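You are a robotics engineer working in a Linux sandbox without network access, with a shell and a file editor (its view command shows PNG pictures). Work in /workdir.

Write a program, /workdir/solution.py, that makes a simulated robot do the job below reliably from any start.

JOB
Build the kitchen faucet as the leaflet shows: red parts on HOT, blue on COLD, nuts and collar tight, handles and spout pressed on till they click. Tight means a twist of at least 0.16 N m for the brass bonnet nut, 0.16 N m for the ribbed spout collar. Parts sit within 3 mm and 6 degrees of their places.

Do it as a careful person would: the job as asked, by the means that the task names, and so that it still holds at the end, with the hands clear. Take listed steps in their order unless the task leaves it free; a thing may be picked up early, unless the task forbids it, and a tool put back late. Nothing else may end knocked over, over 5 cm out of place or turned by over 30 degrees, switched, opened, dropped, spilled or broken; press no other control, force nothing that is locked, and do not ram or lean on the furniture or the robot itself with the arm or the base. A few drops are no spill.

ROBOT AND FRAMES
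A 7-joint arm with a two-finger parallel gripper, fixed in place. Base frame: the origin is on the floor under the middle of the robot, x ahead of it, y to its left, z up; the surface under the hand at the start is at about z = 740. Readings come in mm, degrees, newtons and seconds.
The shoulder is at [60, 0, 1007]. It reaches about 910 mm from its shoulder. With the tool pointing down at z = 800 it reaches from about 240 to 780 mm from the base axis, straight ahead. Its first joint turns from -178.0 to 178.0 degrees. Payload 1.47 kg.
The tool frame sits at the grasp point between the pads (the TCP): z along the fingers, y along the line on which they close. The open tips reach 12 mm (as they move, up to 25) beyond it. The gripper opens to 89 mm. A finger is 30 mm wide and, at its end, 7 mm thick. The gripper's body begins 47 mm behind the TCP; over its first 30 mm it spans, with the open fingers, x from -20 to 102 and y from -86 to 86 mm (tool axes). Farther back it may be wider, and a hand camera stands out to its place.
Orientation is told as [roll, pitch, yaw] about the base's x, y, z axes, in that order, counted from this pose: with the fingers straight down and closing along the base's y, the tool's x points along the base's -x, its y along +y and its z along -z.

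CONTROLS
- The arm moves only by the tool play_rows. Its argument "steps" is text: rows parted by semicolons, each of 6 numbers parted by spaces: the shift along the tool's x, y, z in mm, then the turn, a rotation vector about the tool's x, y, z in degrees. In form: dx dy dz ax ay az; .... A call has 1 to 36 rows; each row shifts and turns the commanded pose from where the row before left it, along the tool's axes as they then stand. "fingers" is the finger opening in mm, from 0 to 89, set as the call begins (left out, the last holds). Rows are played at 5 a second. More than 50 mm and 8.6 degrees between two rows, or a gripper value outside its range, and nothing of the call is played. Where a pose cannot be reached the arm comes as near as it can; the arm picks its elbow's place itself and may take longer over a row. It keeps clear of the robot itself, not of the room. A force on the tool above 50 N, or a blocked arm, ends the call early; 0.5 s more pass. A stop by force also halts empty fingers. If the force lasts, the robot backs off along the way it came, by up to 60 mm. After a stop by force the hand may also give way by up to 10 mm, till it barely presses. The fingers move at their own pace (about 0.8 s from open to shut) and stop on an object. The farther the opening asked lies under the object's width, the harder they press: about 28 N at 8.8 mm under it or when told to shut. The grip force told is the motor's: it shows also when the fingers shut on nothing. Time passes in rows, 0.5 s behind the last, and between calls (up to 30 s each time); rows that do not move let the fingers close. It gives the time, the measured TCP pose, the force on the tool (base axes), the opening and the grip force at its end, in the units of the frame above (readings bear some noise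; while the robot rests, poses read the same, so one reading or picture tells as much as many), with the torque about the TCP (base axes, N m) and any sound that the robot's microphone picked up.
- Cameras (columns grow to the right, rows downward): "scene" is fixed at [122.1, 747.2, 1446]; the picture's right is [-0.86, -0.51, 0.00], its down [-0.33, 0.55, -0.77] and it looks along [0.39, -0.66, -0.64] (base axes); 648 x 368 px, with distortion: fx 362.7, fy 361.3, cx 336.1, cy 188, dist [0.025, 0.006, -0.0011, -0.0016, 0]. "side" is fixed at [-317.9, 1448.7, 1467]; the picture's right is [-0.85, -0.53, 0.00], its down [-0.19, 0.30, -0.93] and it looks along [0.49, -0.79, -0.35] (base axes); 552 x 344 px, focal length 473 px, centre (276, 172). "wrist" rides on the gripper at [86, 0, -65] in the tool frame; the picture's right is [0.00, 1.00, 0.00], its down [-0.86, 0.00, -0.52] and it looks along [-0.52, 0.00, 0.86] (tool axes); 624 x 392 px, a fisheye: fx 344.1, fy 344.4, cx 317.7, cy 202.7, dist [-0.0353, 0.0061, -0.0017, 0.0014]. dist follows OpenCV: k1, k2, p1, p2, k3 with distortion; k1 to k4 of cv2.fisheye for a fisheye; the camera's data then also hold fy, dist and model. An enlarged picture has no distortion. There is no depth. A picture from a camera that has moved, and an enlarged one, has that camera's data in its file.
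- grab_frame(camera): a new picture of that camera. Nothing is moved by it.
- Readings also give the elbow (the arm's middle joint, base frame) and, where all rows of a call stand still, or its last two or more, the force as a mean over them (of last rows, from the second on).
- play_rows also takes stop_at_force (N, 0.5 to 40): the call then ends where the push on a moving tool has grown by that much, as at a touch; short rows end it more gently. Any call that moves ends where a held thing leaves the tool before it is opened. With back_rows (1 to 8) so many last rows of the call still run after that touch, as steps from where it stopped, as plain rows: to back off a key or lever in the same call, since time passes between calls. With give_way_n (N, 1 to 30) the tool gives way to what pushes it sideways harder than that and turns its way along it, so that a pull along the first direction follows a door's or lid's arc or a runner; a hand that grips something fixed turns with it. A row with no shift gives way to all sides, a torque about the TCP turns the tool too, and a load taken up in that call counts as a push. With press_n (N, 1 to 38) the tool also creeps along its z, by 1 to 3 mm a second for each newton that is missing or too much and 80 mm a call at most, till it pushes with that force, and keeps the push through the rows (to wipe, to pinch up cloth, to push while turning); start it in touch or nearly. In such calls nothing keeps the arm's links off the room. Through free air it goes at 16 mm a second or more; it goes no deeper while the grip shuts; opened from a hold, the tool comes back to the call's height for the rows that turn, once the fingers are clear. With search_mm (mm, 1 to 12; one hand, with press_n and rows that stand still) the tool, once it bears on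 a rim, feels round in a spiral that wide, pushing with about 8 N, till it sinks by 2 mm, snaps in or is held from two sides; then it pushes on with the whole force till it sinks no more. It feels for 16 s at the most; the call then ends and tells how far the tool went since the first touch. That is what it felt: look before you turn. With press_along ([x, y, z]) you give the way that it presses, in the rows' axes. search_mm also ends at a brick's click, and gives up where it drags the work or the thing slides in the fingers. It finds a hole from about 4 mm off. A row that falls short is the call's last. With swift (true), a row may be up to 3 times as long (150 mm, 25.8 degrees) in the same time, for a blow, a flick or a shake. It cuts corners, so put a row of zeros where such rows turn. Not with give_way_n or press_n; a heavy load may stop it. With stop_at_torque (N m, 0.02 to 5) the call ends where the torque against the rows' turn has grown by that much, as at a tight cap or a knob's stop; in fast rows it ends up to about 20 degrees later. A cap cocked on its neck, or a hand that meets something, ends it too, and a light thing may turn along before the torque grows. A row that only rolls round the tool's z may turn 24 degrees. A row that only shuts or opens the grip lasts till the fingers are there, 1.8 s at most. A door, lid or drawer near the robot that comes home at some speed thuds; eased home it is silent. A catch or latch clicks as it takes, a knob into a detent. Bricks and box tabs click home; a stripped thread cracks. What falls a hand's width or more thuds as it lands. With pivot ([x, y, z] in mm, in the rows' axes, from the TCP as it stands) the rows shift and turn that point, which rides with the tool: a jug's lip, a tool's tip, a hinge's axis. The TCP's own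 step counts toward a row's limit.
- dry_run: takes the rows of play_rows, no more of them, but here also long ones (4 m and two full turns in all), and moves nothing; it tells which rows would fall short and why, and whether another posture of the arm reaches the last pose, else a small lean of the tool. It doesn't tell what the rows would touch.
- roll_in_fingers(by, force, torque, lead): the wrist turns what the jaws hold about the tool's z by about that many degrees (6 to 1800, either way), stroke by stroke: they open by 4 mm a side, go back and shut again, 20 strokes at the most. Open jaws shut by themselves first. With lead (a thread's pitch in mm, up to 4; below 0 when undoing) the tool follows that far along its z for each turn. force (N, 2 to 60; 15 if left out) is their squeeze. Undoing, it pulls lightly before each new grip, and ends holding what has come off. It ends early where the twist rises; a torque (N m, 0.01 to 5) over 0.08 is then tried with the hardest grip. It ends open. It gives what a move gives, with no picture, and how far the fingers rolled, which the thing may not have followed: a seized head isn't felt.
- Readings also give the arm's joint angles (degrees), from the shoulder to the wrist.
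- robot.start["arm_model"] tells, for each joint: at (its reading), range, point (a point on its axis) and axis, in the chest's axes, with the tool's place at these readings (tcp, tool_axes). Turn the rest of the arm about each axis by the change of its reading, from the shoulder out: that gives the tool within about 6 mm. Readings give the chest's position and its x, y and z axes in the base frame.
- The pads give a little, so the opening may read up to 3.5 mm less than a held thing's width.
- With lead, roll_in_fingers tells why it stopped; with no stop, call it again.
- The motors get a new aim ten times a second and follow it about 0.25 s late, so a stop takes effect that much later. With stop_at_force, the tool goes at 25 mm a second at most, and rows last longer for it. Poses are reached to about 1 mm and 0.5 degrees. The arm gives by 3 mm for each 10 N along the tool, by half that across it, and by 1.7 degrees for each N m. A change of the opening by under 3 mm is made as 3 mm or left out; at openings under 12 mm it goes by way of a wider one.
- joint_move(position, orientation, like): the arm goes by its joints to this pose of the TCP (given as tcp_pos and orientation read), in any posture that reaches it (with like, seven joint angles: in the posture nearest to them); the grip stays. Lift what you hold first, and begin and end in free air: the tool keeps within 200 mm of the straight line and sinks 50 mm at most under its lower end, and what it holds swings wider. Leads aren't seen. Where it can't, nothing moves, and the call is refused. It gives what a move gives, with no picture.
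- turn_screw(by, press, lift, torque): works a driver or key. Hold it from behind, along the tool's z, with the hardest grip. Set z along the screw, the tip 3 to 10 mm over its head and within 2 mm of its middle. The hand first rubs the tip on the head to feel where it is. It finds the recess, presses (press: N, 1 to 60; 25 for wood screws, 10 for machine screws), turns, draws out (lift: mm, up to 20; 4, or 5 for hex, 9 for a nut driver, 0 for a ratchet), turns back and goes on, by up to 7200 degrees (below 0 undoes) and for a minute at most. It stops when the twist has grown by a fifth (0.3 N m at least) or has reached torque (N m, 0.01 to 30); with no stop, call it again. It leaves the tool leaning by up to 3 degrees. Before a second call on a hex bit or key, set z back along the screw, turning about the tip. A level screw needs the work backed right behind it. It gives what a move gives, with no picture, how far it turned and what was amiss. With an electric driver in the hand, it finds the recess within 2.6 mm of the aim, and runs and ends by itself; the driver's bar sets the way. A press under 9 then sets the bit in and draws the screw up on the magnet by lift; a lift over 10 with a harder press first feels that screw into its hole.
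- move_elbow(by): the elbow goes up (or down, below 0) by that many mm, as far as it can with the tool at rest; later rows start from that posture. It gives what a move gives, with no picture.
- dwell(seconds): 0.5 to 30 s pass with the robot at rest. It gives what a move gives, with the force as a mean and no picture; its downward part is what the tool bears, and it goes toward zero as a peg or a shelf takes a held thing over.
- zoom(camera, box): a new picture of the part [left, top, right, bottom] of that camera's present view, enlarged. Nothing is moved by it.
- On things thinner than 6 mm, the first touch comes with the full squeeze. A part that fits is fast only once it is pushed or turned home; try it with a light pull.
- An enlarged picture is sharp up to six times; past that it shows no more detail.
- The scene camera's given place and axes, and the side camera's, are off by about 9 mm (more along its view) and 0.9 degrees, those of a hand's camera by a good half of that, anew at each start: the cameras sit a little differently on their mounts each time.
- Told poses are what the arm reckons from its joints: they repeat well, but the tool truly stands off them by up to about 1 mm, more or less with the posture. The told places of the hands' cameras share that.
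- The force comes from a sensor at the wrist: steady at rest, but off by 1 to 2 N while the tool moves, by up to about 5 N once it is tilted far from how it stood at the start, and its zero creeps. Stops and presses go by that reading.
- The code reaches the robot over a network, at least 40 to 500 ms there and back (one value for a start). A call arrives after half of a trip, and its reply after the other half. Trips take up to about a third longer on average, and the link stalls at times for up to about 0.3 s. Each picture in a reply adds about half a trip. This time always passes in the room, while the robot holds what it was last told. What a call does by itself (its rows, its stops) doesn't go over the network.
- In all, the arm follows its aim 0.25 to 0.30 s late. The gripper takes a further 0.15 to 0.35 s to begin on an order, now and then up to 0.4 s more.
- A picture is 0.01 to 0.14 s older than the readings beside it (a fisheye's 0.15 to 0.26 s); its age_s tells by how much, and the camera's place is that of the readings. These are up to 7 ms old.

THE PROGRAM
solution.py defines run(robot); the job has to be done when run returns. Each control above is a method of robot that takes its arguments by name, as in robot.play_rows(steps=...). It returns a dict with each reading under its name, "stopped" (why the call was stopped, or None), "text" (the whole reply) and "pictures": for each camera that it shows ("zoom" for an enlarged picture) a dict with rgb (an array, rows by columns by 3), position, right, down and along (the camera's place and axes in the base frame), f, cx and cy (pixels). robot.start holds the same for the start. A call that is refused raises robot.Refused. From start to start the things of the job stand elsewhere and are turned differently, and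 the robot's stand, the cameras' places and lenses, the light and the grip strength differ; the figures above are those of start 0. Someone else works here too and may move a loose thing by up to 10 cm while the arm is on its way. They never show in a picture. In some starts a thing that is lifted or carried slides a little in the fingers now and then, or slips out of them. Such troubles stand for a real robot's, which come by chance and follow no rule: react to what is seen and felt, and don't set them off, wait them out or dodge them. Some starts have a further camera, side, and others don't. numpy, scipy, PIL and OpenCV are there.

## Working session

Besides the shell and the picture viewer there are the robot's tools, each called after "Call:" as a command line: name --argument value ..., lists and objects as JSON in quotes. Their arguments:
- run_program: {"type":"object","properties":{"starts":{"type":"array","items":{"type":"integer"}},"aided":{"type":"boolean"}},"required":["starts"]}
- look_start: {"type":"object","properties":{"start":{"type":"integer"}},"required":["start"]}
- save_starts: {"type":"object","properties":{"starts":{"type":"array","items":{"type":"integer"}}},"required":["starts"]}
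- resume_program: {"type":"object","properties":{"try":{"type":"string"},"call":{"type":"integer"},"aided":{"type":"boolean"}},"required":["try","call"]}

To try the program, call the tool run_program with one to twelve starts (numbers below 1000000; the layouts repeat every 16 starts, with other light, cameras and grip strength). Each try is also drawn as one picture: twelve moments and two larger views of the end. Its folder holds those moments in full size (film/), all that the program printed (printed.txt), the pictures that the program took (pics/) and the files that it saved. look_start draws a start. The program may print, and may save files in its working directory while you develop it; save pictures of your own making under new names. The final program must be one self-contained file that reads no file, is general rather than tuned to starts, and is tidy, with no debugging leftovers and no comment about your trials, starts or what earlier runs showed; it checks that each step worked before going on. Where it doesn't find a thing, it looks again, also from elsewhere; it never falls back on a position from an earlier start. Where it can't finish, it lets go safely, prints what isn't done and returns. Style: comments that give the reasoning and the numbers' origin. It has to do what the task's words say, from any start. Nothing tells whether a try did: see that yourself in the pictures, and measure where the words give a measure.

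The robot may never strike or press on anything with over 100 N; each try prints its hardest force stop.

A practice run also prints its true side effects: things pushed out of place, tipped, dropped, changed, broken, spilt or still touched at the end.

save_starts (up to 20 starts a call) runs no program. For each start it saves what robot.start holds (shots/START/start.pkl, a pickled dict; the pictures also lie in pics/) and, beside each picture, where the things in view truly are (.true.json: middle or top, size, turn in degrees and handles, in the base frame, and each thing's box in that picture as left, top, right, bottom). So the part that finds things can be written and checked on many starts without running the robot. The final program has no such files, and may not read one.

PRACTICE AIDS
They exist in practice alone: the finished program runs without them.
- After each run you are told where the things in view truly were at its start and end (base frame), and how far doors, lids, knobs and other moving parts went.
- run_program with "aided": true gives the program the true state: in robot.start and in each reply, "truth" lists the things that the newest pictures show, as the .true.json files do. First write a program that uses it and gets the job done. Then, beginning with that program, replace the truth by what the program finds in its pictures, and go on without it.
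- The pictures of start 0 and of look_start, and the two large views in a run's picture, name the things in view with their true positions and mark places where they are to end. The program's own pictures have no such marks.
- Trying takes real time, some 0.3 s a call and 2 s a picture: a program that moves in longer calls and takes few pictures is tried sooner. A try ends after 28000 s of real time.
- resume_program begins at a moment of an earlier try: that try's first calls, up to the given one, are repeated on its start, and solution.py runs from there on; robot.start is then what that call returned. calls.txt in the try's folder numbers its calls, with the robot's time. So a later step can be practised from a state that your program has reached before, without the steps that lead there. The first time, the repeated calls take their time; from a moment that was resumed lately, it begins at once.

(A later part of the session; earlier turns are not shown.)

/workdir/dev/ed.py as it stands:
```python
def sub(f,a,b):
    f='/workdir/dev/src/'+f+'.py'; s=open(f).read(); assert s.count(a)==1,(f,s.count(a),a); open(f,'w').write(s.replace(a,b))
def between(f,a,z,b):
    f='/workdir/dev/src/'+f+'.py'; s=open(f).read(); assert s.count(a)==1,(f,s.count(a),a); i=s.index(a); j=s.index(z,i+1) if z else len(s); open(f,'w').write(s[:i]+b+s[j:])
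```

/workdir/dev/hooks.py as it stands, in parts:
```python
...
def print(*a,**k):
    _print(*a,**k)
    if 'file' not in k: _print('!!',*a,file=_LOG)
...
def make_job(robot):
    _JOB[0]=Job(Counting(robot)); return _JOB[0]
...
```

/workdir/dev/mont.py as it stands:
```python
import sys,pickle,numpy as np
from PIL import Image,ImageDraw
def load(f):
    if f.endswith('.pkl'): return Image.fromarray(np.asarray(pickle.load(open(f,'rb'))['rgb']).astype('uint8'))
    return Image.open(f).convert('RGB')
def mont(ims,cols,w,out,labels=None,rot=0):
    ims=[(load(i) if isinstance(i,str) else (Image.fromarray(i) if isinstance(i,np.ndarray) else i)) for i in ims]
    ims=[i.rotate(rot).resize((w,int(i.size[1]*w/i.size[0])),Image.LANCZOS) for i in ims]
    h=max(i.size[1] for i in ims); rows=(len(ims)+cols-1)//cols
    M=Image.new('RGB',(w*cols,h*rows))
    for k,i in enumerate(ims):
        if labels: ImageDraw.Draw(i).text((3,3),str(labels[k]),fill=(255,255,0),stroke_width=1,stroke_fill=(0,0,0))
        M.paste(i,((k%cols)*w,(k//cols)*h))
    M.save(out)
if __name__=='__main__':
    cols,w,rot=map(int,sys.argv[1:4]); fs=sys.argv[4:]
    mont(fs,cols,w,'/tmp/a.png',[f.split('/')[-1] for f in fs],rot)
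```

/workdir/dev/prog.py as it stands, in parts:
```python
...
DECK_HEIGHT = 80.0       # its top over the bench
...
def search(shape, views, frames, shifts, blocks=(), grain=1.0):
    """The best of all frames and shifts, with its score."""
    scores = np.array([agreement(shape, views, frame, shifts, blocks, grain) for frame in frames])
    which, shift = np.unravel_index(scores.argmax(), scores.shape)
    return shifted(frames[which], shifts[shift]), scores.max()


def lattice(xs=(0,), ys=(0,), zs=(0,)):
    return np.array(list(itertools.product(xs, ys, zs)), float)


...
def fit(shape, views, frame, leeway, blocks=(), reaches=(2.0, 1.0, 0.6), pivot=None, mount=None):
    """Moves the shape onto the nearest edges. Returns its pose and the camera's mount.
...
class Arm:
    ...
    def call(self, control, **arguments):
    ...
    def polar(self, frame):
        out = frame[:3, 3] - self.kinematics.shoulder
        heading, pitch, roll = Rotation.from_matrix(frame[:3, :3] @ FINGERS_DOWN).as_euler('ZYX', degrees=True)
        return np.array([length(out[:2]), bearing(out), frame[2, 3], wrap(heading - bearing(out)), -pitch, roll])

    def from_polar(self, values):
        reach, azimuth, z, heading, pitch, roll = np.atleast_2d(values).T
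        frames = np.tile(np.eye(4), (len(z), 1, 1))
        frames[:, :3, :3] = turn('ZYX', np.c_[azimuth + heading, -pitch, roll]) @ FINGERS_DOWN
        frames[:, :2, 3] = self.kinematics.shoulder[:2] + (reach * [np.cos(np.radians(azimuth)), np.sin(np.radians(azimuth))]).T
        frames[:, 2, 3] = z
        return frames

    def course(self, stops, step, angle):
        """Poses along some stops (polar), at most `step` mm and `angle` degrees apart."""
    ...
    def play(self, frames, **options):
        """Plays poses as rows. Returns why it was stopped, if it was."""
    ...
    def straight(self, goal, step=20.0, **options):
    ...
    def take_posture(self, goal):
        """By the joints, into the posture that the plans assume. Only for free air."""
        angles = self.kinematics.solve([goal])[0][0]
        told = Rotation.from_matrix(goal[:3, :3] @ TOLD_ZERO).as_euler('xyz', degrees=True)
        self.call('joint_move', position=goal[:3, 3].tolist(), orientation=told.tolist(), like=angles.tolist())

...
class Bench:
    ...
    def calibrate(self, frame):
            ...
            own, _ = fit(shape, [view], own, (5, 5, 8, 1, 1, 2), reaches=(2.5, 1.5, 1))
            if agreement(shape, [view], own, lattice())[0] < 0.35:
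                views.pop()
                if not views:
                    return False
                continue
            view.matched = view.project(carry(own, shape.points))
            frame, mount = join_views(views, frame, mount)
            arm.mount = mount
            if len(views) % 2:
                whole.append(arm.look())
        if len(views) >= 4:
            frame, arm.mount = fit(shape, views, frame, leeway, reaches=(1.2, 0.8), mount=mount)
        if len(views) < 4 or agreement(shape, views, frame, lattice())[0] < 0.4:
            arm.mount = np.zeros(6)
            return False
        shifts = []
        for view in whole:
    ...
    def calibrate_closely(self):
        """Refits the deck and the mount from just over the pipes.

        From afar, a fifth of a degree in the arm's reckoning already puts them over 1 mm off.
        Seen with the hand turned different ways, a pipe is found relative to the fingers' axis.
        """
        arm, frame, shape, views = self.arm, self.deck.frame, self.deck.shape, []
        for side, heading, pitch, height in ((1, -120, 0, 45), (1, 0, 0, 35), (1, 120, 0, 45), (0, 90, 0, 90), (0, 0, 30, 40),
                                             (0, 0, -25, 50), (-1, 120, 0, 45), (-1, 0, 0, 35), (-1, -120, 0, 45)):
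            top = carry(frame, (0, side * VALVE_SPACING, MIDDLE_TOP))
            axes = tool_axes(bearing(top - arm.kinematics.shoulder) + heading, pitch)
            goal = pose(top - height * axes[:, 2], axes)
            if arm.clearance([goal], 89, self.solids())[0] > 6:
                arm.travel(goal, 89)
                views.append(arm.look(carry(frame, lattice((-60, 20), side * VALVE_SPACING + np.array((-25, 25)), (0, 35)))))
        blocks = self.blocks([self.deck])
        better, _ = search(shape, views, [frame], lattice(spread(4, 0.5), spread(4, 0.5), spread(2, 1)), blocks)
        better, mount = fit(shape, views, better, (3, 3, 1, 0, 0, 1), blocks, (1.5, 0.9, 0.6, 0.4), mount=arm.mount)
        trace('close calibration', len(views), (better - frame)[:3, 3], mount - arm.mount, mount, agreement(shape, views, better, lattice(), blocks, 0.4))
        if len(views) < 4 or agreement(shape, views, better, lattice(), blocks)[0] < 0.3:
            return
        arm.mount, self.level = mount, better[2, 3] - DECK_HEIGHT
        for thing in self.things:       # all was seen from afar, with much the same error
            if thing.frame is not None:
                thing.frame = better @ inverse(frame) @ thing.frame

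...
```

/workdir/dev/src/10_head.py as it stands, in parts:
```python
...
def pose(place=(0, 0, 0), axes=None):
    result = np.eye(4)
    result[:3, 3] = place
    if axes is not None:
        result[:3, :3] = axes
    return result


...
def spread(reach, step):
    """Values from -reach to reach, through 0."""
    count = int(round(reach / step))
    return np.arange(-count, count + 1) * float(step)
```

```bash
cd /workdir && cat dev/src/90_job.py; cat dev/hooks.py; cat dev/util.py; cat dev/build.sh
```

```text
# ---------------------------------------------------------------- the job

# Heights of a part's foot over the deck, in mm, as felt and seen:
#   clear: above all that is already on its pipe        entry: its close fit begins
#   taken: a light push gets it this low only if it has entered
#   rest: it stays there when pushed on with `force`    home: finished
# yaws: how it may be turned against the deck.
Fitting = collections.namedtuple('Fitting', 'clear entry taken rest home force yaws')
ANY_YAW = range(0, 360, 30)
FITTINGS = {'plate': Fitting(36, 36, 3, -0.5, -0.5, 3, (90, 270)),
            'cartridge': Fitting(34, 34, 31.3, 7, 7, 26, ANY_YAW),
            'nut': Fitting(70, 44, 35.5, 29, 24.3, 6, ANY_YAW),
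            'collar': Fitting(36, 36, 20, 16.3, 11.5, 6, ANY_YAW),
            'bell': Fitting(70, 46, 14, 11.3, 11.3, 6, ANY_YAW),
            'handle': Fitting(70, 70, 58, 52.2, 50.9, 6, range(0, 360, 90)),
            'spout': Fitting(45, 45, 18, 9.2, 8.3, 6, (180,))}

# Where a part is tried next if it does not go in: x and y in mm, yaw in degrees.
# The closest fit, a nut on its cartridge, has 0.7 mm of play.
TRIES = [(0, 0, 0)] + [(*(radius * turn('z', angle)[:2, 0]), 0.3 * (-1) ** index)
                       for radius, angles in ((0.9, (0, 180, 90, 270)), (1.7, (45, 225, 135, 315)), (2.1, (0, 180, 90, 270)))
                       for index, angle in enumerate(angles)]

TIGHT = 0.27        # N m; well over the 0.16 asked, and under the 0.45 at which the pads slip on the collar
THREAD = 1080       # degrees from where a thread catches to its seat


class Job(Hand):
    def __init__(self, robot):
        super().__init__(robot)
        # In the leaflet's order, each with the side that it goes on: 1 is HOT, -1 is COLD.
        self.steps = [(Thing(kind, colour=colour), side) for kind, colour, side in (
            ('plate', None, 0), ('cartridge', 'red', 1), ('cartridge', 'blue', -1),
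            ('nut', None, 1), ('nut', None, -1), ('collar', None, 0), ('bell', None, 1), ('bell', None, -1),
            ('spout', None, 0), ('handle', 'red', 1), ('handle', 'blue', -1))]
        self.done, self.clicked = [], []
        self.axis_shifts = collections.defaultdict(lambda: np.zeros(3))     # felt while screwing, by pipe

    def build(self):
        self.find_deck()
        self.survey([part for part, _ in self.steps])
        self.calibrate_closely()
        trace_ck(self, 'survey')
        self.assemble()

    def assemble(self):
        for part, side in self.steps:
            if part not in self.done:
                part.post = side * self.hot_side * VALVE_SPACING
                self.fit_part(part)
                self.done.append(part)
                trace_ck(self, 'step%d' % len(self.done))

    def fit_part(self, part):
        for attempt in range(8):
            try:
                if self.arm.load and (self.arm.load[0] is not part or attempt % 2 == 0):
                    self.set_down()
                if any(thing.frame is None for thing in self.things):
                    self.seek()
                if not part.mounted:
                    self.mount(part)
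                self.finish(part)
                return
            except Trouble as trouble:
                print(f'{part}: {trouble}')
                trace_fail(self)
                last = trouble
        raise last

    def seat(self, part, height, yaw=0.0):
        return shifted(self.deck.frame @ upright(0, part.post, height, yaw), self.axis_shifts[part.post])

    def height(self, frame):
        return frame[2, 3] - self.deck.frame[2, 3]

    def mount(self, part):
        """Brings the part onto its pipe, as far as the grip that carries it can push it."""
        arm, fitting = self.arm, FITTINGS[part.kind]
        seats = [self.seat(part, fitting.rest, yaw) for yaw in fitting.yaws]
        if not arm.load:
            self.make_room(part, seats)
            self.take(part, seats)
        seat = self.bring_over(seats, fitting.clear + 5 - fitting.rest)
        clicks = arm.clicks
        for count, (x, y, yaw) in enumerate(TRIES):
            if count % 2:
                self.measure_load()
            self.hold_at(seat @ upright(x, y, fitting.entry + 2.5 - fitting.rest, yaw))
            line, hold = arm.pose, arm.load[1]
            floor = line[2, 3] - self.height(line @ hold) + fitting.rest - 5
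            trace_line(self, part)
            foot = self.height(arm.push(line, min(fitting.force, 8), floor) @ hold)
            trace('foot', part, count, round(foot, 1))
            if foot < fitting.taken:
                break
            arm.straight(line)
        else:
            arm.straight(shifted(line, (fitting.clear + 20 - fitting.entry) * UP))
            raise Trouble('it does not go on')
        if fitting.force > 8:
            foot = self.height(arm.push(line, fitting.force, floor) @ hold)
            trace('pushed', part, round(foot, 1), arm.clicks - clicks)
        if arm.clicks > clicks:
            self.clicked.append(part)
        part.mounted = True
        self.let_go(shifted(seat, max(0, foot - fitting.rest) * UP))

    def inspect(self, part):
        """Fits the part on its pipe in a close picture. Returns how far over its home it stands.

        Where the picture is unclear, what was felt last stands.
        """
        fitting, shape = FITTINGS[part.kind], part.shape
        view, blocks = self.look_at(part, part.frame, 10), self.blocks([part])
        if part.kind == 'spout':        # seen along its stem, it shows its turn but not its height
            frame = match_spout(part.frame, [view], blocks)
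            frame = upright(*part.frame[:3, 3], yaw_of(frame)) if merit(part, frame, [view], blocks) > 1 else part.frame
        else:
            yaws = spread(shape.period / 2, 5) if shape.period in (60, 90) else (0,)
            heights = np.arange(fitting.home - 3, fitting.entry + 3, 0.7) - self.height(part.frame)
            frame, _ = search(shape, [view], turned(part.frame, yaws), lattice(spread(1, 1), spread(1, 1), heights), blocks)
            frame, _ = fit(shape, [view], frame, (0.5, 0.5, 3, 0, 0, 5 if shape.period else 0), blocks, (1.5, 0.8, 0.5))
        trace('inspect', part, view.number, round(merit(part, frame, [view], blocks), 2), (inverse(self.seat(part, 0)) @ frame)[:3, 3], round(yaw_of(inverse(self.deck.frame) @ frame), 1))
        if merit(part, frame, [view], blocks) > 0.75:
            part.frame = shifted(pose(self.seat(part, 0)[:3, 3], frame[:3, :3]), self.height(frame) * UP)
        return self.height(part.frame) - fitting.home

    def askew(self, part):
        """By how many degrees a handle or the spout is turned from its place in the leaflet."""
        if part.kind not in ('handle', 'spout'):
            return 0.0
        return wrap(yaw_of(inverse(self.deck.frame) @ part.frame) - FITTINGS[part.kind].yaws[0], part.shape.period)

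    def finish(self, part):
        """Gets a mounted part home, and checks that it is there."""
        over = self.inspect(part)
        if part not in self.clicked and (abs(self.askew(part)) > 2.5 or part.kind == 'spout'):
            self.set_square(part)
            over = self.inspect(part)
        if part not in self.clicked and abs(self.askew(part)) > 4:      # once it has clicked, it cannot be turned
            raise Trouble(f'it stands {self.askew(part):.0f} degrees askew')
        if part.kind in ('nut', 'collar'):
            self.screw(part)
            over = self.inspect(part)
        elif part.kind == 'cartridge' and over > 1.5 or part.kind == 'handle' and part not in self.clicked:
            self.press(part)
            over = self.inspect(part)
        if part.kind in ('handle', 'spout') and part not in self.clicked:
            problem = 'it has not clicked'
        elif over > 2.5 and part not in self.clicked:
            problem = f'it stands {over:.0f} mm too high'
        else:
            return
        # It is taken up and set on anew, unless its thread has caught.
        part.mounted = part.kind in ('nut', 'collar') and self.height(part.frame) < FITTINGS[part.kind].taken
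        raise Trouble(problem)

    def set_square(self, part):
        """Takes hold of a handle or the spout on its pipe, from straight above, and turns it square.

        The spout is pushed home in this grip too, since its top is not over its stem.
        """
        arm, solids, clicks = self.arm, self.solids([part]), self.arm.clicks
        square = part.frame @ upright(0, 0, 0, -self.askew(part))
        grip = min((grip for grip in grips_for(part.kind) if grip.cost == 0),
                   key=lambda grip: self.seat_cost(grip.hold, grip.opening, part.frame, solids))
        self.way_out(part, grip, solids)
        arm.travel(shifted(part.frame @ grip.hold, grip.reach * grip.way), grip.opening)
        self.grasp(part, grip)
        line = square @ grip.hold
        if abs(self.askew(part)) > 1:
            arm.straight(line, stop_at_torque=0.2)
            trace('turned square', part, round(self.askew(part), 1), arm.stopped, arm.twist)
        if part.kind == 'spout' and part not in self.clicked:
            trace_line(self, part)
            arm.push(line, 43, line[2, 3] - 25, lambda: arm.clicks > clicks)
        if arm.clicks > clicks:
            self.clicked.append(part)
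        self.let_go(square)

    def upright_poses(self, part, tips, gap, headings):
        """The hand upright over the part's pipe, with its tips at that height; and its room in each pose."""
        place = self.seat(part, tips + tip_reach(gap))[:3, 3]
        frames = [pose(place, tool_axes(heading)) for heading in headings]
        rooms = self.arm.clearance(frames, gap, self.solids([part]))
        wound = np.abs([self.arm.polar(frame)[3] for frame in frames])
        return frames, np.where(wound < 160, np.minimum(rooms, 10) - 0.01 * wound, -np.inf)

    def press(self, part):
        """Presses on the part's top with the shut fingertips."""
        arm, clicks = self.arm, self.arm.clicks
        frames, rooms = self.upright_poses(part, self.height(part.frame) + part.shape.height + 5, 0, range(0, 360, 15))
        line = frames[int(np.argmax(rooms))]
        arm.travel(shifted(line, 20 * UP), 0)
        arm.straight(line, stop_at_force=LIGHT_TOUCH)
        arm.settle(line)
        trace_line(self, part)
        foot = self.height(arm.push(line, 43, line[2, 3] - 35, lambda: arm.clicks > clicks)) - tip_reach(0) - part.shape.height
        trace('pressed', part, round(foot, 1), arm.clicks - clicks)
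        part.frame = shifted(part.frame, (foot - self.height(part.frame)) * UP)
        if arm.clicks > clicks:
            self.clicked.append(part)
        arm.withdraw(50)
        arm.fingers(50)

    def screw(self, part):
        """Turns a nut or the collar down in strokes, until it stands the full twist."""
        arm = self.arm
        width, tips = (34, 28) if part.kind == 'nut' else (38, 24)
        opening = width + 12            # clears the nut's corners, 39 across
        # The nut's flats come round every 60 degrees, so strokes begin there and are a multiple of that.
        headings = yaw_of(part.frame) + np.arange(0, 360, 10)
        frames, rooms = self.upright_poses(part, tips, opening, headings)
        room, stroke, first = max((min(rooms[first - k] for k in range(stroke // 10 + 2)) + stroke / 30, stroke, first)
                                  for stroke in (60, 120, 180) for first in range(0, 36, 6 if part.kind == 'nut' else 1))
        if room - stroke / 30 < 0:
            raise Trouble('there is no room to turn it')
        start, axis = frames[first], frames[first][:3, 3].copy()
        arm.travel(shifted(start, 60 * UP), opening)
        if arm.straight(start, stop_at_force=LIGHT_TOUCH):
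            arm.withdraw(SAFE_HEIGHT)
            raise Trouble('the hand met something on its way down')
        turned_by, tight = 0.0, False
        while not tight and turned_by < 2 * THREAD:
            arm.settle(start, within=0.6)
            tare, tare_twist = arm.force, arm.twist
            arm.fingers(width - SQUEEZE)
            before, pull = arm.pose, arm.force - tare
            stopped = arm.roll(stroke, 20, press_n=4, stop_at_torque=TIGHT) or arm.twist - tare_twist > TIGHT / 2
            # The part's pull on the fingers tells where its axis truly is.
            pull = 0.06 * (pull + arm.force - tare) + 0.25 * (before + arm.pose - 2 * start)[:3, 3]
            trace('stroke', stroke, round(arm.twist - tare_twist, 2), arm.gap, arm.force - tare, (arm.pose - start)[:3, 3], stopped)
            tight = bool(stopped) and self.tighten(tare_twist)
            went = wrap(arm.polar(before)[3] - arm.polar(arm.pose)[3] - stroke / 2) + stroke / 2
            arm.fingers(opening)
            turned_by += max(went, 30)
            if not tight:
                start = shifted(start, np.clip(pull, -0.7, 0.7) * (1, 1, 0) * (not stopped))
                if stopped and part.kind == 'nut':      # the flats now stand otherwise
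                    start = pose(start[:3, 3], turn('z', -wrap(went, 60)) @ start[:3, :3])
                arm.roll(arm.polar(arm.pose)[3] - arm.polar(start)[3])
        trace('screwed', part, round(turned_by), start[:3, 3] - axis)
        self.axis_shifts[part.post] += 0.7 * (start[:3, 3] - axis)
        arm.withdraw(SAFE_HEIGHT)
        if not tight:
            raise Trouble('it does not get tight')
        part.frame = shifted(part.frame, (FITTINGS[part.kind].home - self.height(part.frame)) * UP * (turned_by > 0.9 * THREAD))

    def tighten(self, tare):
        """Twists on in small steps, till the full twist is read at rest.

        A fast stroke springs back from its stop, which may undo the thread a little.
        """
        arm, twists = self.arm, []
        for _ in range(20):
            twists.append(arm.twist - tare)
            if twists[-1] >= TIGHT:
                break
            # Pads and wrist give 3 to 14 degrees for each N m; before the seat, the thread turns freely.
            arm.roll(0.5 if twists[-1] > 0.06 else 1.0)
        trace('tighten', np.array(twists), arm.gap)
        return twists[-1] > 0.8 * TIGHT

    def stand_clear(self):
        """Lets go of what is held, and takes the hand up and away from the work."""
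        arm = self.arm
        if arm.load:
            self.set_down()
        arm.travel(arm.from_polar([400, arm.polar(arm.pose)[1], 1130, 0, 0, 0])[0], 89)


def run(robot):
    job = make_job(robot)
    try:
        job.build()
    except Trouble as trouble:
        print(f'stopped: {trouble}')
    try:
        job.stand_clear()
    except Trouble as trouble:
        print(f'could not stand clear: {trouble}')
    left = [str(part) for part, _ in job.steps if part not in job.done]
    print('not done: ' + ', '.join(left) if left else 'the faucet is built')

# ---- dev hooks
import pickle as _pk, time as _tm
_N=[0]
_look=Arm.look
def _look2(self,*a,**k):
    v=_look(self,*a,**k); _N[0]+=1
    d={k:getattr(v,k) for k in ('told','focal','centre','fisheye','tool')}
    d.update(gap=self.gap,mount=self.mount.copy(),png=cv2.imencode('.png',v.rgb)[1],load=self.load and (self.load[0].kind,self.load[0].colour,self.load[1]),
             things=[(t.kind,t.colour,t.frame,t.mounted) for t in _JOB[0].things])
    _pk.dump(d,open('view%03d.pkl'%_N[0],'wb')); v.number=_N[0]
    return v
Arm.look=_look2
_call=Arm.call
_STD=('clock','tcp_pos','orientation','ft_force','moment','finger_gap','finger_force','joint angles','elbow','chest position','chest axes',"joints allow a turn about the tool's z of",'stops so far','mean force')
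def _extra(r): return [l[:200] for l in r['text'].split('\n') if l.split(':')[0] not in _STD and 'as much as was asked' not in l and 'amount asked' not in l]
def _call2(self,control,**k):
    try: _call(self,control,**k)
    finally:
        if _extra(self.reading) and control not in ('move_elbow','joint_move'): show(self,control)
Arm.call=_call2
_LOG=open('log.txt','w',buffering=1)
def trace(*a):
    if not (a[0]=='grip' and a[-1] is None): print(*a,file=_LOG)
_print=print
def print(*a,**k):
    _print(*a,**k)
    if 'file' not in k: _print('!!',*a,file=_LOG)
def show(arm,tag=''):
    r=arm.reading
    trace('  ##',tag,r['clock'],r['tcp_pos'],r['orientation'],'F',r['ft_force'],'M',r['moment'],'gap',r['finger_gap'],_extra(r) or '')
np.set_printoptions(precision=2,suppress=True,linewidth=200)
class Counting:
    def __init__(s,robot,n=0): s._r=robot; s.n=n; s.start=robot.start; s.Refused=robot.Refused
    def __getattr__(s,k):
        f=getattr(s._r,k)
        def g(**a):
            r=f(**a); s.n+=1; return r
        return g
_JOB=[None]; _REF=[np.zeros(3)]; _T0=_tm.time()
def make_job(robot):
    _JOB[0]=Job(Counting(robot)); return _JOB[0]
def trace_line(b,part):
    a=b.arm; _REF[0]=carry(inverse(b.deck.frame),(a.pose@a.load[1])[:3,3] if a.load else a.pose[:3,3]-(tip_reach(0)+part.shape.height)*UP)-carry(inverse(b.deck.frame),a.pose[:3,3])-(0,part.post,0)
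def trace_push(a,line,load):
    D=_JOB[0].deck.frame
    trace('      p',np.round(carry(inverse(D),a.pose[:3,3])+_REF[0],1),np.round(D[:3,:3].T@load,1),round(apart(a.pose,line)[1],1))
def trace_hold(thing,view,frame,was,pads,found,m):
    move=inverse(pads)@frame@inverse(was)@pads
    trace('  in hand',thing,view.number,round(m,2),np.array([f[0] for f in found]),move[:3,3],Rotation.from_matrix(move[:3,:3]).as_rotvec(degrees=True))
def trace_fail(b):
    import traceback; trace('   ',' < '.join(f.name for f in traceback.extract_tb(__import__('sys').exc_info()[2])[::-1])); show(b.arm,'at failure')
def trace_ck(b,name):
    a=b.arm; r,o=a.robot,a.obstacles; a.robot=a.obstacles=None; sh=b.axis_shifts; b.axis_shifts=dict(sh); rd=a.reading; a.reading=None
    class P(_pk.Pickler):
        def persistent_id(s,x): return ('shape',[k for k,v in SHAPES.items() if v is x][0]) if isinstance(x,Shape) else ('cls',x.__name__) if x in (Job,Arm,Thing,Kinematics) else None
    P.persistent_id=lambda s,x:(('shape',[k for k,v in SHAPES.items() if v is x][0]) if isinstance(x,Shape) else ('cls',x.__name__) if isinstance(x,type) and x.__name__ in ('Job','Arm','Thing','Kinematics') else None)
    P(open('ck_%s.pkl'%name,'wb')).dump((b,r.n,_N[0]))
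    a.robot,a.obstacles,b.axis_shifts,a.reading=r,o,sh,rd
    trace('CK',name,'call',r.n,'t',rd['clock'],'real',round(_tm.time()-_T0))
def restore(robot,path):
    class U(_pk.Unpickler):
        def persistent_load(s,p): return SHAPES[p[1]] if p[0]=='shape' else globals()[p[1]]
    b,n,_N[0]=U(open(path,'rb')).load(); a=b.arm; a.robot=Counting(robot,n); a.obstacles=b.solids
    a.reading=robot.start if 'tcp_pos' in robot.start else a.robot.dwell(seconds=.5)
    sh=collections.defaultdict(lambda:np.zeros(3)); sh.update(b.axis_shifts); b.axis_shifts=sh; _JOB[0]=b
    return b
def trace_posture(a,planned,off):
    d=np.array(a.reading['joint angles'])-planned
    if np.abs(d).max()>30: trace('      q',np.round(planned).astype(int),np.round(d).astype(int),round(length(off)))
import sys,pickle,json,glob,os,numpy as np,cv2,time
sys.path.insert(0,'/workdir/dev')
from prog import *
from mont import mont
np.set_printoptions(precision=2,suppress=True,linewidth=200)
def loadview(f,mount=None):
    d=pickle.load(open(f,'rb'))
    pic=dict(rgb=cv2.imdecode(d['png'],1),right=d['told'][:3,0],down=d['told'][:3,1],along=d['told'][:3,2],position=d['told'][:3,3],f=d['focal'][0],fy=d['focal'][1],cx=d['centre'][0],cy=d['centre'][1])
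    if d['fisheye'] is not None: pic.update(model='fisheye',dist=d['fisheye'])
    v=View(pic,d['tool'],d['gap'],d['mount'] if mount is None else mount); v.gap=d['gap']; v.extra=d
    return v
def overlay(v,items,scale=1,blocks=()):
    im=cv2.resize(v.rgb,None,fx=scale,fy=scale,interpolation=cv2.INTER_CUBIC).copy()
    for shape,frame in items:
        p,t=v.edges(shape,frame,blocks)
        if len(p):
            for q in v.project(carry(frame,p)):
                cv2.circle(im,(int(((q[0]+.5)*scale-.5)*8),int(((q[1]+.5)*scale-.5)*8)),6,(0,255,0),-1,cv2.LINE_AA,3)
    return im
def truth(start):
    out={}
    for f in glob.glob(f'/workdir/shots/{start%16}/pics/*.true.json'):
        d=json.load(open(f))
        for t in (d if isinstance(d,list) else d['things']): out.setdefault(t['name'],t)
    return out
TRUTH={int(k):v for k,v in json.load(open('/workdir/dev/truth.json')).items()}
def survey(s):
    d=f'/workdir/runs/0{10+s//8}_start{s}'
    st=pickle.load(open(d+'/state.pkl','rb'))
    return Thing('deck',st['deck']),[loadview(d+f'/view{n:03d}.pkl') for n in st['views']],[loadview(d+f'/view{n:03d}.pkl',st['mount']) for n in range(st['views'][0]-8,st['views'][0])]
def true_of(s,kind,colour=None):
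    return [t for t in TRUTH[s%16] if kind in t[0] and not (kind=='spout' and 'collar' in t[0]) and (colour is None or colour in t[0])]
def miss(s,kind,frame,colour=None):
    c=carry(frame,SHAPES[kind].middle)
    return min([np.hypot(c[0]-t[1],c[1]-t[2]) for t in true_of(s,kind,colour)] or [999])
def ortho(views,frame,xs,ys,h,blocks=(),tick=20):
    p=Plan(frame,xs,ys); tot=0;w=1e-3
    for v in views:
        ww=p.seen(v,h,blocks)[...,None]*(unit(v.eye-p.points)[...,2:]**4); tot=tot+ww*p.draw(v,h); w=w+ww
    im=np.clip(tot/w,0,255).astype('uint8').copy()
    for a in range(int(np.ceil(xs[0]/tick)*tick),int(xs[-1]),tick):
        c=int(round((a-xs[0])/p.step)); im[::6,c]=(0,255,255); cv2.putText(im,str(a),(c+2,10),0,.35,(255,255,255))
    for a in range(int(np.ceil(ys[0]/tick)*tick),int(ys[-1]),tick):
        c=int(round((a-ys[0])/p.step)); im[c,::6]=(0,255,255); cv2.putText(im,str(a),(2,c-2),0,.35,(255,255,255))
    return im
def param_fit(make,p0,views,frame,blocks=(),reaches=(3,2,1.2,.8),prior=5.):
    """make(p)->list of curves; fits p."""
    p=np.array(p0,float); p0=p.copy()
    def pts(p,eye):
        P,T,R=(np.concatenate(c) for c in zip(*make(p)))
        a=unit(np.cross(T,P-eye))*R[:,None]; b=R>0
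        return np.vstack([P+a,(P-a)[b]]),np.vstack([T,T[b]])
    frames=frame if isinstance(frame,list) else [frame]*len(views)
    bl=blocks if (len(blocks) and isinstance(blocks[0],list)) else [blocks]*len(views)
    for r in reaches:
        M=[]
        for v,f,b in zip(views,frames,bl):
            e=carry(inverse(f),v.eye); P,T=pts(p,e); ok=v.sees(carry(f,P),b)
            if ok.sum()>3: M.append((v,f,e,ok)+v.nearest_edges(carry(f,P[ok]),T[ok]@f[:3,:3].T,max(1.5,r*v.scale_at(carry(f,P.mean(0))))))
        fun=lambda q:np.concatenate([(q-p0)/prior]+[2*w*((v.project(carry(f,pts(q,e)[0][ok]))-px)*n).sum(1) for v,f,e,ok,px,n,w in M])
        p=least_squares(fun,p,loss='cauchy',f_scale=1.5).x
    return p
def ringN(radius,z,x=0.,y=0.,n=32):
    a=(np.arange(n)+.5)*2*np.pi/n; c,s,o=np.cos(a),np.sin(a),np.zeros(n)
    return np.c_[x+radius*c,y+radius*s,o+z],np.c_[-s,c,o],o
def outlineN(c,n=10):
    c=np.array(c,float); return [line(a,b,n) for a,b in zip(c,np.roll(c,-1,0))]
class FakeRobot:
    def __init__(s,n): s.start=pickle.load(open(f'/workdir/shots/{n}/start.pkl','rb'))
KITL=[('plate',None),('cartridge','red'),('cartridge','blue'),('nut',None),('nut',None),('collar',None),('bell',None),('bell',None),('handle','red'),('handle','blue')]
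def bench(s,cls=None):
    b=(cls or Hand)(FakeRobot(s)); m=pickle.load(open(f'/workdir/dev/map{s}.pkl','rb'))
    b.things=[Thing(k,f,c) for k,c,f in m]; b.deck=b.things[0]; b.level=b.deck.frame[2,3]-80; b.mapped=True; b.hot_side=1
    for t in b.things:
        if t.frame is None:
            u=true_of(s,t.kind,t.colour)[0]; t.frame=upright(u[1]+1,u[2]+1,b.level)
    return b
import prog; prog.trace=lambda *a:None
for _n in ('trace','trace_push','trace_hold','trace_posture'): setattr(prog,_n,lambda *a:None)
def loadck(path):
    class U(pickle.Unpickler):
        def persistent_load(s,p): return SHAPES[p[1]] if p[0]=='shape' else getattr(prog,p[1])
    return U(open(path,'rb')).load()[0]
def things_of(v): 
    out=[]
    for k,c,f,m in v.extra['things']:
        t=Thing(k,f,c); t.mounted=m; out.append(t)
    return out
#!/bin/bash
# build.sh: development build with logging; build.sh final: without
cd /workdir; cat dev/src/*.py > dev/prog.py
if [ "$1" = final ]; then grep -vE '^\s*trace(_[a-z]+)?\(' dev/prog.py | sed 's/make_job(robot)/Job(robot)/' > solution.py
else cat dev/prog.py dev/hooks.py "$@" > solution.py; fi
python3 -m py_compile solution.py
```

```bash
cd /workdir && for s in 38 44 45 46 47 48 51 54 55 62; do echo "== $s"; grep -E '^(close calibration|lens)' runs/030_start$s/log.txt; done; for s in 2 26 42 49 52; do grep -E '^(close calibration)' runs/029_start$s/log.txt; done; grep -h '^close calibration' runs/028_start*/log.txt; ls runs/030_start38 | head -40; cat dev/t5.py
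```

```text
== 38
lens [-0.34 -0.63 -0.5  -0.63 -0.61 -0.5  -0.61 -0.73]
close calibration 7 [  0.23   0.31 -11.86] [ 0.1  -6.27 10.4  -0.   -0.02 -0.05] [ -1.47 -13.53   3.85   0.12   0.29   0.04] [0.87]
== 44
lens [-0.84 -0.47 -0.18 -0.24 -0.47 -0.62 -0.43 -1.15]
close calibration 8 [ 0.23 -0.79 -2.05] [ 0.98 -0.82  0.65 -0.13 -0.1  -0.22] [ 3.25 -2.03 -1.52 -0.53  0.07 -0.  ] [0.81]
== 45
lens [-0.48 -0.67 -0.56 -0.33 -0.64 -0.48 -0.63 -0.33]
close calibration 7 [ 0.08 -0.19 19.37] [ -0.59   9.55 -16.69  -0.15   0.07   0.02] [ -0.52  12.64 -17.88   0.46   0.53  -0.16] [0.87]
== 46
lens [-0.38 -0.52 -0.53 -0.47 -0.61 -0.53 -0.32 -0.46]
close calibration 7 [ 0.2   0.31 -0.55] [-0.16 -0.81  0.64 -0.12  0.02  0.04] [-0.44 -2.1  10.23 -0.22 -0.3  -0.59] [0.87]
== 47
lens [-0.46 -0.58 -0.41 -0.38 -0.62 -0.46 -0.72 -0.6 ]
close calibration 8 [-0.25  0.04 -0.32] [-0.14 -0.4   0.16 -0.1   0.03 -0.05] [-3.57 -2.12  0.49 -0.22  0.17 -0.19] [0.85]
== 48
lens [-0.42 -0.77 -0.62 -0.35 -0.42 -0.6  -0.57 -0.5 ]
close calibration 8 [ 0.04  0.13 -0.59] [-0.18 -0.82  0.52 -0.17  0.04  0.04] [-0.02 -3.95  2.52 -0.44  0.45  0.2 ] [0.84]
== 51
lens [-0.45 -0.91 -0.61 -0.38 -0.55 -0.38 -0.61 -0.53]
close calibration 7 [ 0.06 -0.12 -5.4 ] [-0.92 -3.51  4.48 -0.23  0.14  0.06] [-2.96 -7.38  0.31  0.25  0.19  0.18] [0.86]
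== 54
lens [-0.75 -0.77 -0.63 -0.4  -0.48 -0.57 -0.44 -0.74]
close calibration 7 [-0.2  -0.06  0.11] [-0.45 -0.57 -0.35 -0.13  0.07  0.25] [-4.07 -0.37  0.3   0.13  0.16  0.52] [0.86]
== 55
lens [-0.5  -0.5  -0.53 -0.42 -0.53 -0.69 -0.32 -0.51]
close calibration 8 [0.19 0.08 0.25] [-0.25 -0.44 -0.14 -0.1  -0.01  0.03] [ 0.39  0.76 -7.28  0.22 -0.43 -0.47] [0.86]
== 62
lens [-0.37 -0.62 -0.5  -0.47 -0.48 -0.4  -0.71 -0.42]
close calibration 7 [ -0.11  -0.06 -15.47] [-0.26 -8.54 13.28 -0.17  0.02  0.05] [ -7.25 -13.    10.19  -0.46   0.09   0.55] [0.86]
close calibration 8 [ 0.13 -0.31  0.1 ] [ 0.27 -0.19  0.16 -0.09 -0.05 -0.13] [ 1.46  3.43 -2.74 -0.46 -0.4  -0.12] [0.87]
close calibration 8 [-0.16 -0.02  0.74] [-0.13 -0.69 -0.66 -0.26 -0.08 -0.01] [-2.86 -0.7  -1.36  0.05 -0.31 -0.53] [0.81]
close calibration 8 [-0.04 -0.03 -0.81] [ 0.38 -1.01  0.88 -0.14 -0.11  0.13] [-1.69  5.05  5.46 -0.02  0.42 -0.32] [0.84]
close calibration 8 [-0.01  0.02  0.06] [ 0.17 -0.77  0.09 -0.18 -0.15  0.31] [  1.11  -3.15 -12.44  -0.76   0.32  -0.08] [0.85]
close calibration 8 [-0.07 -0.07 -0.41] [-0.61 -0.7   0.18 -0.1   0.15 -0.17] [ 0.58  3.12 -1.24  0.18 -0.16  0.03] [0.83]
close calibration 9 [ 0.05  0.09 -0.02] [-0.32 -0.21  0.4  -0.03  0.07  0.05] [-6.06 -0.35 -1.94  0.35 -0.17 -0.23] [0.81]
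close calibration 8 [-0.01  0.01 -0.29] [-0.07 -0.7   0.16 -0.19 -0.06  0.24] [-2.31  0.61  1.42 -0.32 -0.07  0.58] [0.85]
close calibration 9 [ 0.09 -0.03  0.22] [-0.06 -0.12  0.01 -0.08 -0.02  0.02] [ 3.8  -0.24 -0.6   0.02 -0.31 -0.08] [0.84]
close calibration 8 [0.15 0.16 1.21] [ 0.24  0.03 -0.99 -0.15 -0.1   0.14] [-1.38 -7.16 -7.3  -0.    0.24  0.07] [0.86]
close calibration 9 [ 0.1  -0.1   0.32] [ 0.34 -0.2  -0.09 -0.11 -0.12  0.05] [ 0.72  1.47 -1.75 -0.38  0.41 -0.24] [0.85]
close calibration 9 [-0.09 -0.1   0.08] [ 0.49  0.19  0.3   0.02 -0.07 -0.26] [-1.9   1.01  5.99 -0.47  0.41 -0.23] [0.79]
close calibration 9 [-0.12  0.01  0.08] [ 0.35 -0.51 -0.11 -0.14 -0.08  0.06] [-4.13 -2.51 -8.06  0.07  0.2   0.12] [0.83]
close calibration 9 [0.01 0.13 0.27] [-0.58 -0.24  0.14 -0.05 -0.01  0.16] [-1.5   5.7   4.78  0.05  0.38 -0.43] [0.84]
close calibration 9 [0.18 0.2  0.13] [-0.29 -0.86 -0.2  -0.21 -0.04  0.14] [ 0.98  2.92  6.63 -0.55 -0.33  0.2 ] [0.81]
close calibration 8 [0.11 0.07 1.66] [-0.46 -0.17 -1.06 -0.18  0.07 -0.08] [-0.66  2.78 -2.11  0.42  0.58 -0.2 ] [0.84]
calls.txt
ck_survey.pkl
film
film.png
log.txt
pics
printed.txt
solution.py
view001.pkl
view002.pkl
view003.pkl
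view004.pkl
view005.pkl
view006.pkl
view007.pkl
view008.pkl
view009.pkl
view010.pkl
view011.pkl
view012.pkl
view013.pkl
view014.pkl
view015.pkl
view016.pkl
view017.pkl
view018.pkl
view019.pkl
view020.pkl
view021.pkl
view022.pkl
view023.pkl
view024.pkl
view025.pkl
view026.pkl
view027.pkl
view028.pkl
view029.pkl
view030.pkl
view031.pkl
view032.pkl
_run=run
def run(robot):
    tcp=list(robot.start['tcp_pos'])
    if tcp==[397.6, -71.9, 1061.7]:
        g=grips_for('spout'); g[:]=[x for x in g if x.pitch>=45 or x.cost==0]
    if tcp==[367.0, 136.4, 1082.7]:
        sc=Job.stand_clear
        def sc2(self):
            for part in (self.steps[8][0],self.steps[10][0]):
                real=Job.askew
                Job.askew=lambda s,p:real(s,p)-8
                self.set_square(part); Job.askew=real; self.inspect(part)
                self.set_square(part); self.inspect(part)
            sc(self)
        Job.stand_clear=sc2
    _run(robot)
```

```bash
cd /workdir && grep -E '^(unwind|      q|CK|!!)' runs/030_start44/log.txt | head -90
```

```text
      q [  0 -32   0 127   0  63   0] [ 39  -5 -27  -1 -23   4  19] 110
      q [ 69   0   0 105 -15  71  77] [-92 -11  86   0  12  -2  -9] 50
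      q [62  0  0 83  0 96 66] [-79   0  78   0   0   0   0] 2
unwind [-16.  -0.  78.  83.   0.  96.  66.] 45.3
      q [ 68   0   0 105 -15  71  77] [-91  -9  86   0  10  -2  -7] 42
      q [ 57  10   0  89   0  81 121] [-121  -38  103   -1   27    5  -18] 102
      q [ 57   0   0  83   0  96 120] [-120   -1  120    0    0    0    0] 2
unwind [-64.  -0. 120.  83.   0.  96. 120.] 57.7
      q [ 57  10   0  90   0  80 121] [-129  -28  120    0   15    2  -11] 60
      q [ 89  -9   0 118   0  56   0] [-143   19  145    0   -8    0    6] 30
      q [89  0  0 83  0 97  0] [-140    0  140    0    0    0    0] 0
unwind [-51.   0. 140.  83.   0.  97.  -0.] 76.4
      q [ 89  -8   0 117  -1  56   1] [-139   18  141    0   -8    0    6] 33
      q [  69  -25    0  127    0   78 -139] [-112   68  132   -2  -31   10   30] 190
      q [  69    0    0   83    0   97 -139] [-141    0  141    0    0    0    0] 1
unwind [ -72.    0.  141.   83.   -0.   97. -139.] 91.7
      q [  69  -24    0  127    0   77 -139] [-141   54  149    0  -15    2   14] 87
      q [ 21 -33   0 138   0  59   0] [-152   68  158   -1  -17    2   14] 81
      q [21  0  0 83  0 96  0] [-143    0  143    0    0    0    0] 0
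unwind [-122.    0.  143.   83.    0.   96.    0.] 109.5
      q [ 21 -32   0 138   0  60   0] [-146   69  153   -1  -20    3   17] 97
      q [ 21 -32   0 136   0  62   0] [-153   67  159   -1  -16    2   13] 76
      q [26 22  0 78  0 65  0] [-154  -47  145   -1   17    2   -9] 46
      q [26 22  0 80  0 63  0] [-153  -48  144   -1   18    2  -10] 48
      q [26 -1  0 84  0 96  0] [-140    1  140    0    0    0    0] 2
unwind [-113.    1.  140.   84.   -0.   96.    0.] 127.8
      q [26 22  0 80  0 63  0] [-150  -49  139   -1   21    2  -11] 57
      q [26 22  0 77  0 66  0] [-156  -48  148    0   16    1   -8] 42
      q [54 15  0 87  0 62  1] [-154  -33  149    0   11    1   -6] 33
      q [53 15  0 89  1 60 -1] [-154  -33  149    0   11    1   -7] 34
      q [54  0  0 83  0 96  0] [-144    0  144    0    0    0    0] 1
unwind [-90.  -0. 144.  83.   0.  97.  -0.] 143.8
      q [54 16  0 89  0 60  0] [-150  -34  144    0   13    1   -8] 40
      q [54 16  0 87  0 63  0] [-150  -34  143    0   13    1   -8] 40
      q [76 49  0 34  0 82  0] [-171 -100  153   -1   22    2   -6] 15
      q [76 45  0 43  0 76  0] [-169  -93  152   -1   22    2   -7] 26
      q [76  0  0 83  0 97  0] [-136    0  136    0    0    0    0] 1
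unwind [-60.   0. 136.  83.   0.  97.  -0.] 160.9
      q [76 46  0 42  0 77  0] [-165  -96  140   -2   33    4  -10] 35
      q [ 66  24   0  97   0  59 120] [-130  -67  114   -2   41   11  -25] 141
      q [ 66   0   0  84   0  97 120] [-140    0  140    0    0    0    0] 1
unwind [-74.   0. 140.  83.   0.  97. 120.] 196.4
      q [ 66  24   0  97   0  60 120] [-149  -52  142   -1   19    2  -12] 64
      q [66 24  0 98  0 58  0] [-155  -51  150    0   15    1  -10] 50
      q [66  0  0 84  0 96  0] [-143    1  143    0    0    0    0] 1
unwind [-77.   0. 143.  84.  -0.  96.   0.] 213.8
      q [66 24  0 98  0 58  0] [-151  -53  146   -1   18    2  -12] 60
      q [  66   23    0   97    0   60 -120] [-155  -50  150    0   15    1  -10] 50
      q [  66    0    0   83    0   97 -120] [-139   -1  139    0    0    0    0] 1
unwind [ -74.   -0.  139.   83.    0.   97. -120.] 232.1
      q [  66   23    0   97    0   59 -120] [-149  -52  142   -1   19    2  -12] 65
      q [ 56  16   0 101   0  64 -90] [-144  -36  138   -1   15    2  -10] 54
      q [ 56   0   0  83   0  97 -90] [-135   -1  134    0    0    0    0] 2
unwind [-79.  -1. 134.  83.   0.  97. -90.] 247.6
      q [ 56  16   0 100   0  64 -90] [-141  -37  134   -1   17    2  -11] 61
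      q [ 56  48   0  56   0 101   0] [-159 -103  136   -2   29    5  -14] 62
      q [56  0  0 83  0 97  0] [-140    0  140    0    0    0    0] 0
unwind [-84.  -0. 140.  83.  -0.  97.   0.] 265.1
      q [ 56  48   0  56   0 101   0] [-163 -101  145   -1   23    3  -11] 49
      q [  45   16    0  107    0   56 -120] [-154  -35  152    0   10    1   -7] 36
      q [  45    0    0   83    0   97 -120] [-141    0  141    0    0    0    0] 1
unwind [ -96.   -0.  141.   83.    0.   97. -120.] 280.9
      q [  45   16    0  107    0   56 -120] [-146  -36  143    0   14    1  -10] 51
      q [ 45  17   0 108   0  55   0] [-130  -46  123   -1   28    5  -19] 101
      q [45  0  0 83  0 97  0] [-130    0  130    0    0    0    0] 1
unwind [-86.  -0. 130.  83.   0.  97.  -1.] 298.6
      q [ 45  17   0 108   0  55   0] [-139  -41  134   -1   20    3  -14] 71
      q [ 45  16   0 107   0  56 120] [-131  -43  124   -1   26    4  -17] 92
      q [ 45   0   0  84   0  96 120] [-137    1  137    0    0    0    0] 1
unwind [-91.   0. 137.  84.  -1.  96. 120.] 316.8
      q [ 45  17   0 107   0  57 120] [-143  -38  139   -1   16    2  -11] 58
CK survey call 153 t 326.4 real 454
      q [ 57  -7   0 150 -57  24  93] [-145   14  145   -1   -5    4    3] 23
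      q [ 57  -5   0 150 -59  23  95] [-144   12  144   -1   -4    3    3] 19
      q [54  0  0 84  0 96 38] [-128    1  128    0    0    0    0] 1
unwind [-74.   0. 128.  84.   0.  96.  38.] 337.4
      q [ 57  -5   0 150 -60  23  96] [-139   12  140   -1   -5    4    3] 22
      q [ 63  -6   0 149 -53  34 107] [-140   14  140   -1   -5    4    3] 26
      q [54  0  0 84  0 96 54] [-122    1  122    0   -1    0    0] 3
unwind [-68.   1. 122.  84.  -0.  96.  55.] 371.8
      q [ 63  -6   0 149 -52  34 106] [-135   15  136   -1   -6    5    4] 30
      q [ 56  -3   0 143   0  39 -84] [-91  49  95  -5 -55  22  40] 229
      q [ 56   0   0  83   0  97 -84] [-104   -3  102    0    2    0   -2] 9
unwind [-48.  -2. 102.  83.   2.  97. -86.] 409.7
      q [ 56  -3   0 143  -1  40 -84] [-59  -3  59   0   8   0  -6] 26
      q [ 56 -13   0 135   0  58 -84] [-58 -10  54  -1  21   3 -17] 93
      q [ 59  17   0 100   0  63 -77] [-39   6  46  -1 -18   2  12] 65
      q [ 59  19   0 103   0  57 -77] [-35   5  40  -1 -18   2  12] 62
CK step1 call 241 t 464.3 real 714
      q [ 59  15   0  95   1  69 -77] [-29   3  34   0 -11   1   7] 38
```

```bash
cd /workdir && grep -n 'joint_move' runs/030_start44/calls.txt | cut -c1-260 | head -12; sed -n 14,24p runs/030_start44/calls.txt | cut -c1-200; for s in 38 44 45 46 47 48 51 54 55 62; do echo "$s unwinds $(grep -c '^unwind' runs/030_start$s/log.txt) jm $(grep -c joint_move runs/030_start$s/calls.txt)"; done
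```

```text
2:2 3.9 s joint_move
30:30 48.4 s joint_move
37:37 61.8 s joint_move
46:46 80.8 s joint_move
53:53 96.2 s joint_move
61:61 113.9 s joint_move
71:71 132.2 s joint_move
80:80 148.3 s joint_move
88:88 165.3 s joint_move
95:95 200.8 s joint_move
103:103 218.3 s joint_move
111:111 236.4 s joint_move
14 21.9 s zoom
15 25.5 s play_rows
16 26.6 s dwell
17 26.7 s zoom
18 28.5 s dwell
19 28.6 s grab_frame
20 31.4 s play_rows
21 32.5 s dwell
22 32.6 s zoom
23 37.3 s play_rows
24 38.4 s dwell
38 unwinds 25 jm 26
44 unwinds 19 jm 20
45 unwinds 23 jm 24
46 unwinds 0 jm 1
47 unwinds 0 jm 1
48 unwinds 0 jm 1
51 unwinds 5 jm 6
54 unwinds 31 jm 32
55 unwinds 0 jm 1
62 unwinds 0 jm 1
```

```bash
cd /workdir && python3 - <<'E'
import sys; sys.path.insert(0,'dev')
from ed import *
sub('60_bench',"""        better, _ = search(shape, views, [frame], lattice(spread(4, 0.5), spread(4, 0.5), spread(2, 1)), blocks)
        better, mount = fit(shape, views, better, (3, 3, 1, 0, 0, 1), blocks, (1.5, 0.9, 0.6, 0.4), mount=arm.mount)""",
"""        better, _ = search(shape, views, [frame], lattice(spread(4, 0.5), spread(4, 0.5)), blocks)
        # The deck's height is kept: from straight above, it cannot be told from the camera's.
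        better, mount = fit(shape, views, better, (3, 3, 0, 0, 0, 1), blocks, (1.5, 0.9, 0.6, 0.4), mount=arm.mount)""")
sub('60_bench',"""        arm.mount, self.level = mount, better[2, 3] - DECK_HEIGHT
""","""        arm.mount = mount
""")
E
cat > dev/t6.py <<'E'
def run(robot):
    job=make_job(robot); arm=job.arm
    def q(tag): print(tag,arm.reading['clock'],np.round(arm.reading['joint angles']).astype(int),np.round(arm.reading['elbow']).astype(int),np.round(arm.polar(arm.pose)).astype(int))
    def go(*p):
        arm.play(arm.course([arm.polar(arm.pose),np.array(p,float)],35,8)); q('rows')
    q('start')
    here=arm.polar(arm.pose)[1]
    arm.straight(pose(arm.from_polar([400, here, 1130, 0, 0, 0])[0, :3, 3], arm.pose[:3, :3])); q('up')
    arm.take_posture(arm.from_polar([400, here, 1130, 0, 22, 0])[0]); q('jm')
    go(400,0,1130,0,22,0); go(400,40,1130,0,22,0); go(400,65,1130,0,22,0)
    go(470,65,1170,0,0,0); go(560,65,1130,0,0,0); go(400,65,1130,0,0,0); go(470,45,1170,0,0,0); go(470,80,1170,0,0,0); go(600,80,1100,0,0,0)
    go(470,65,1170,0,0,0)
    arm.take_posture(arm.from_polar([470,65,1170,0,0,0])[0]); q('jm')
    arm.call('dwell',seconds=.5); q('dwell')
    for r in (472,480,500,530,600): go(r,65,1170,0,0,0)
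    for r in (530,500,480,460,440,400,350): go(r,65,1170,0,0,0)
    for r in (400,440,460,480,500,600): go(r,65,1170,0,0,0)
    for a in (45,20,0,-30,-60): go(600,a,1170,0,0,0)
    for r in (530,480,440,350,440,480,530,600): go(r,-60,1170,0,0,0)
E
dev/build.sh dev/t6.py
```

```text
(no output)
```

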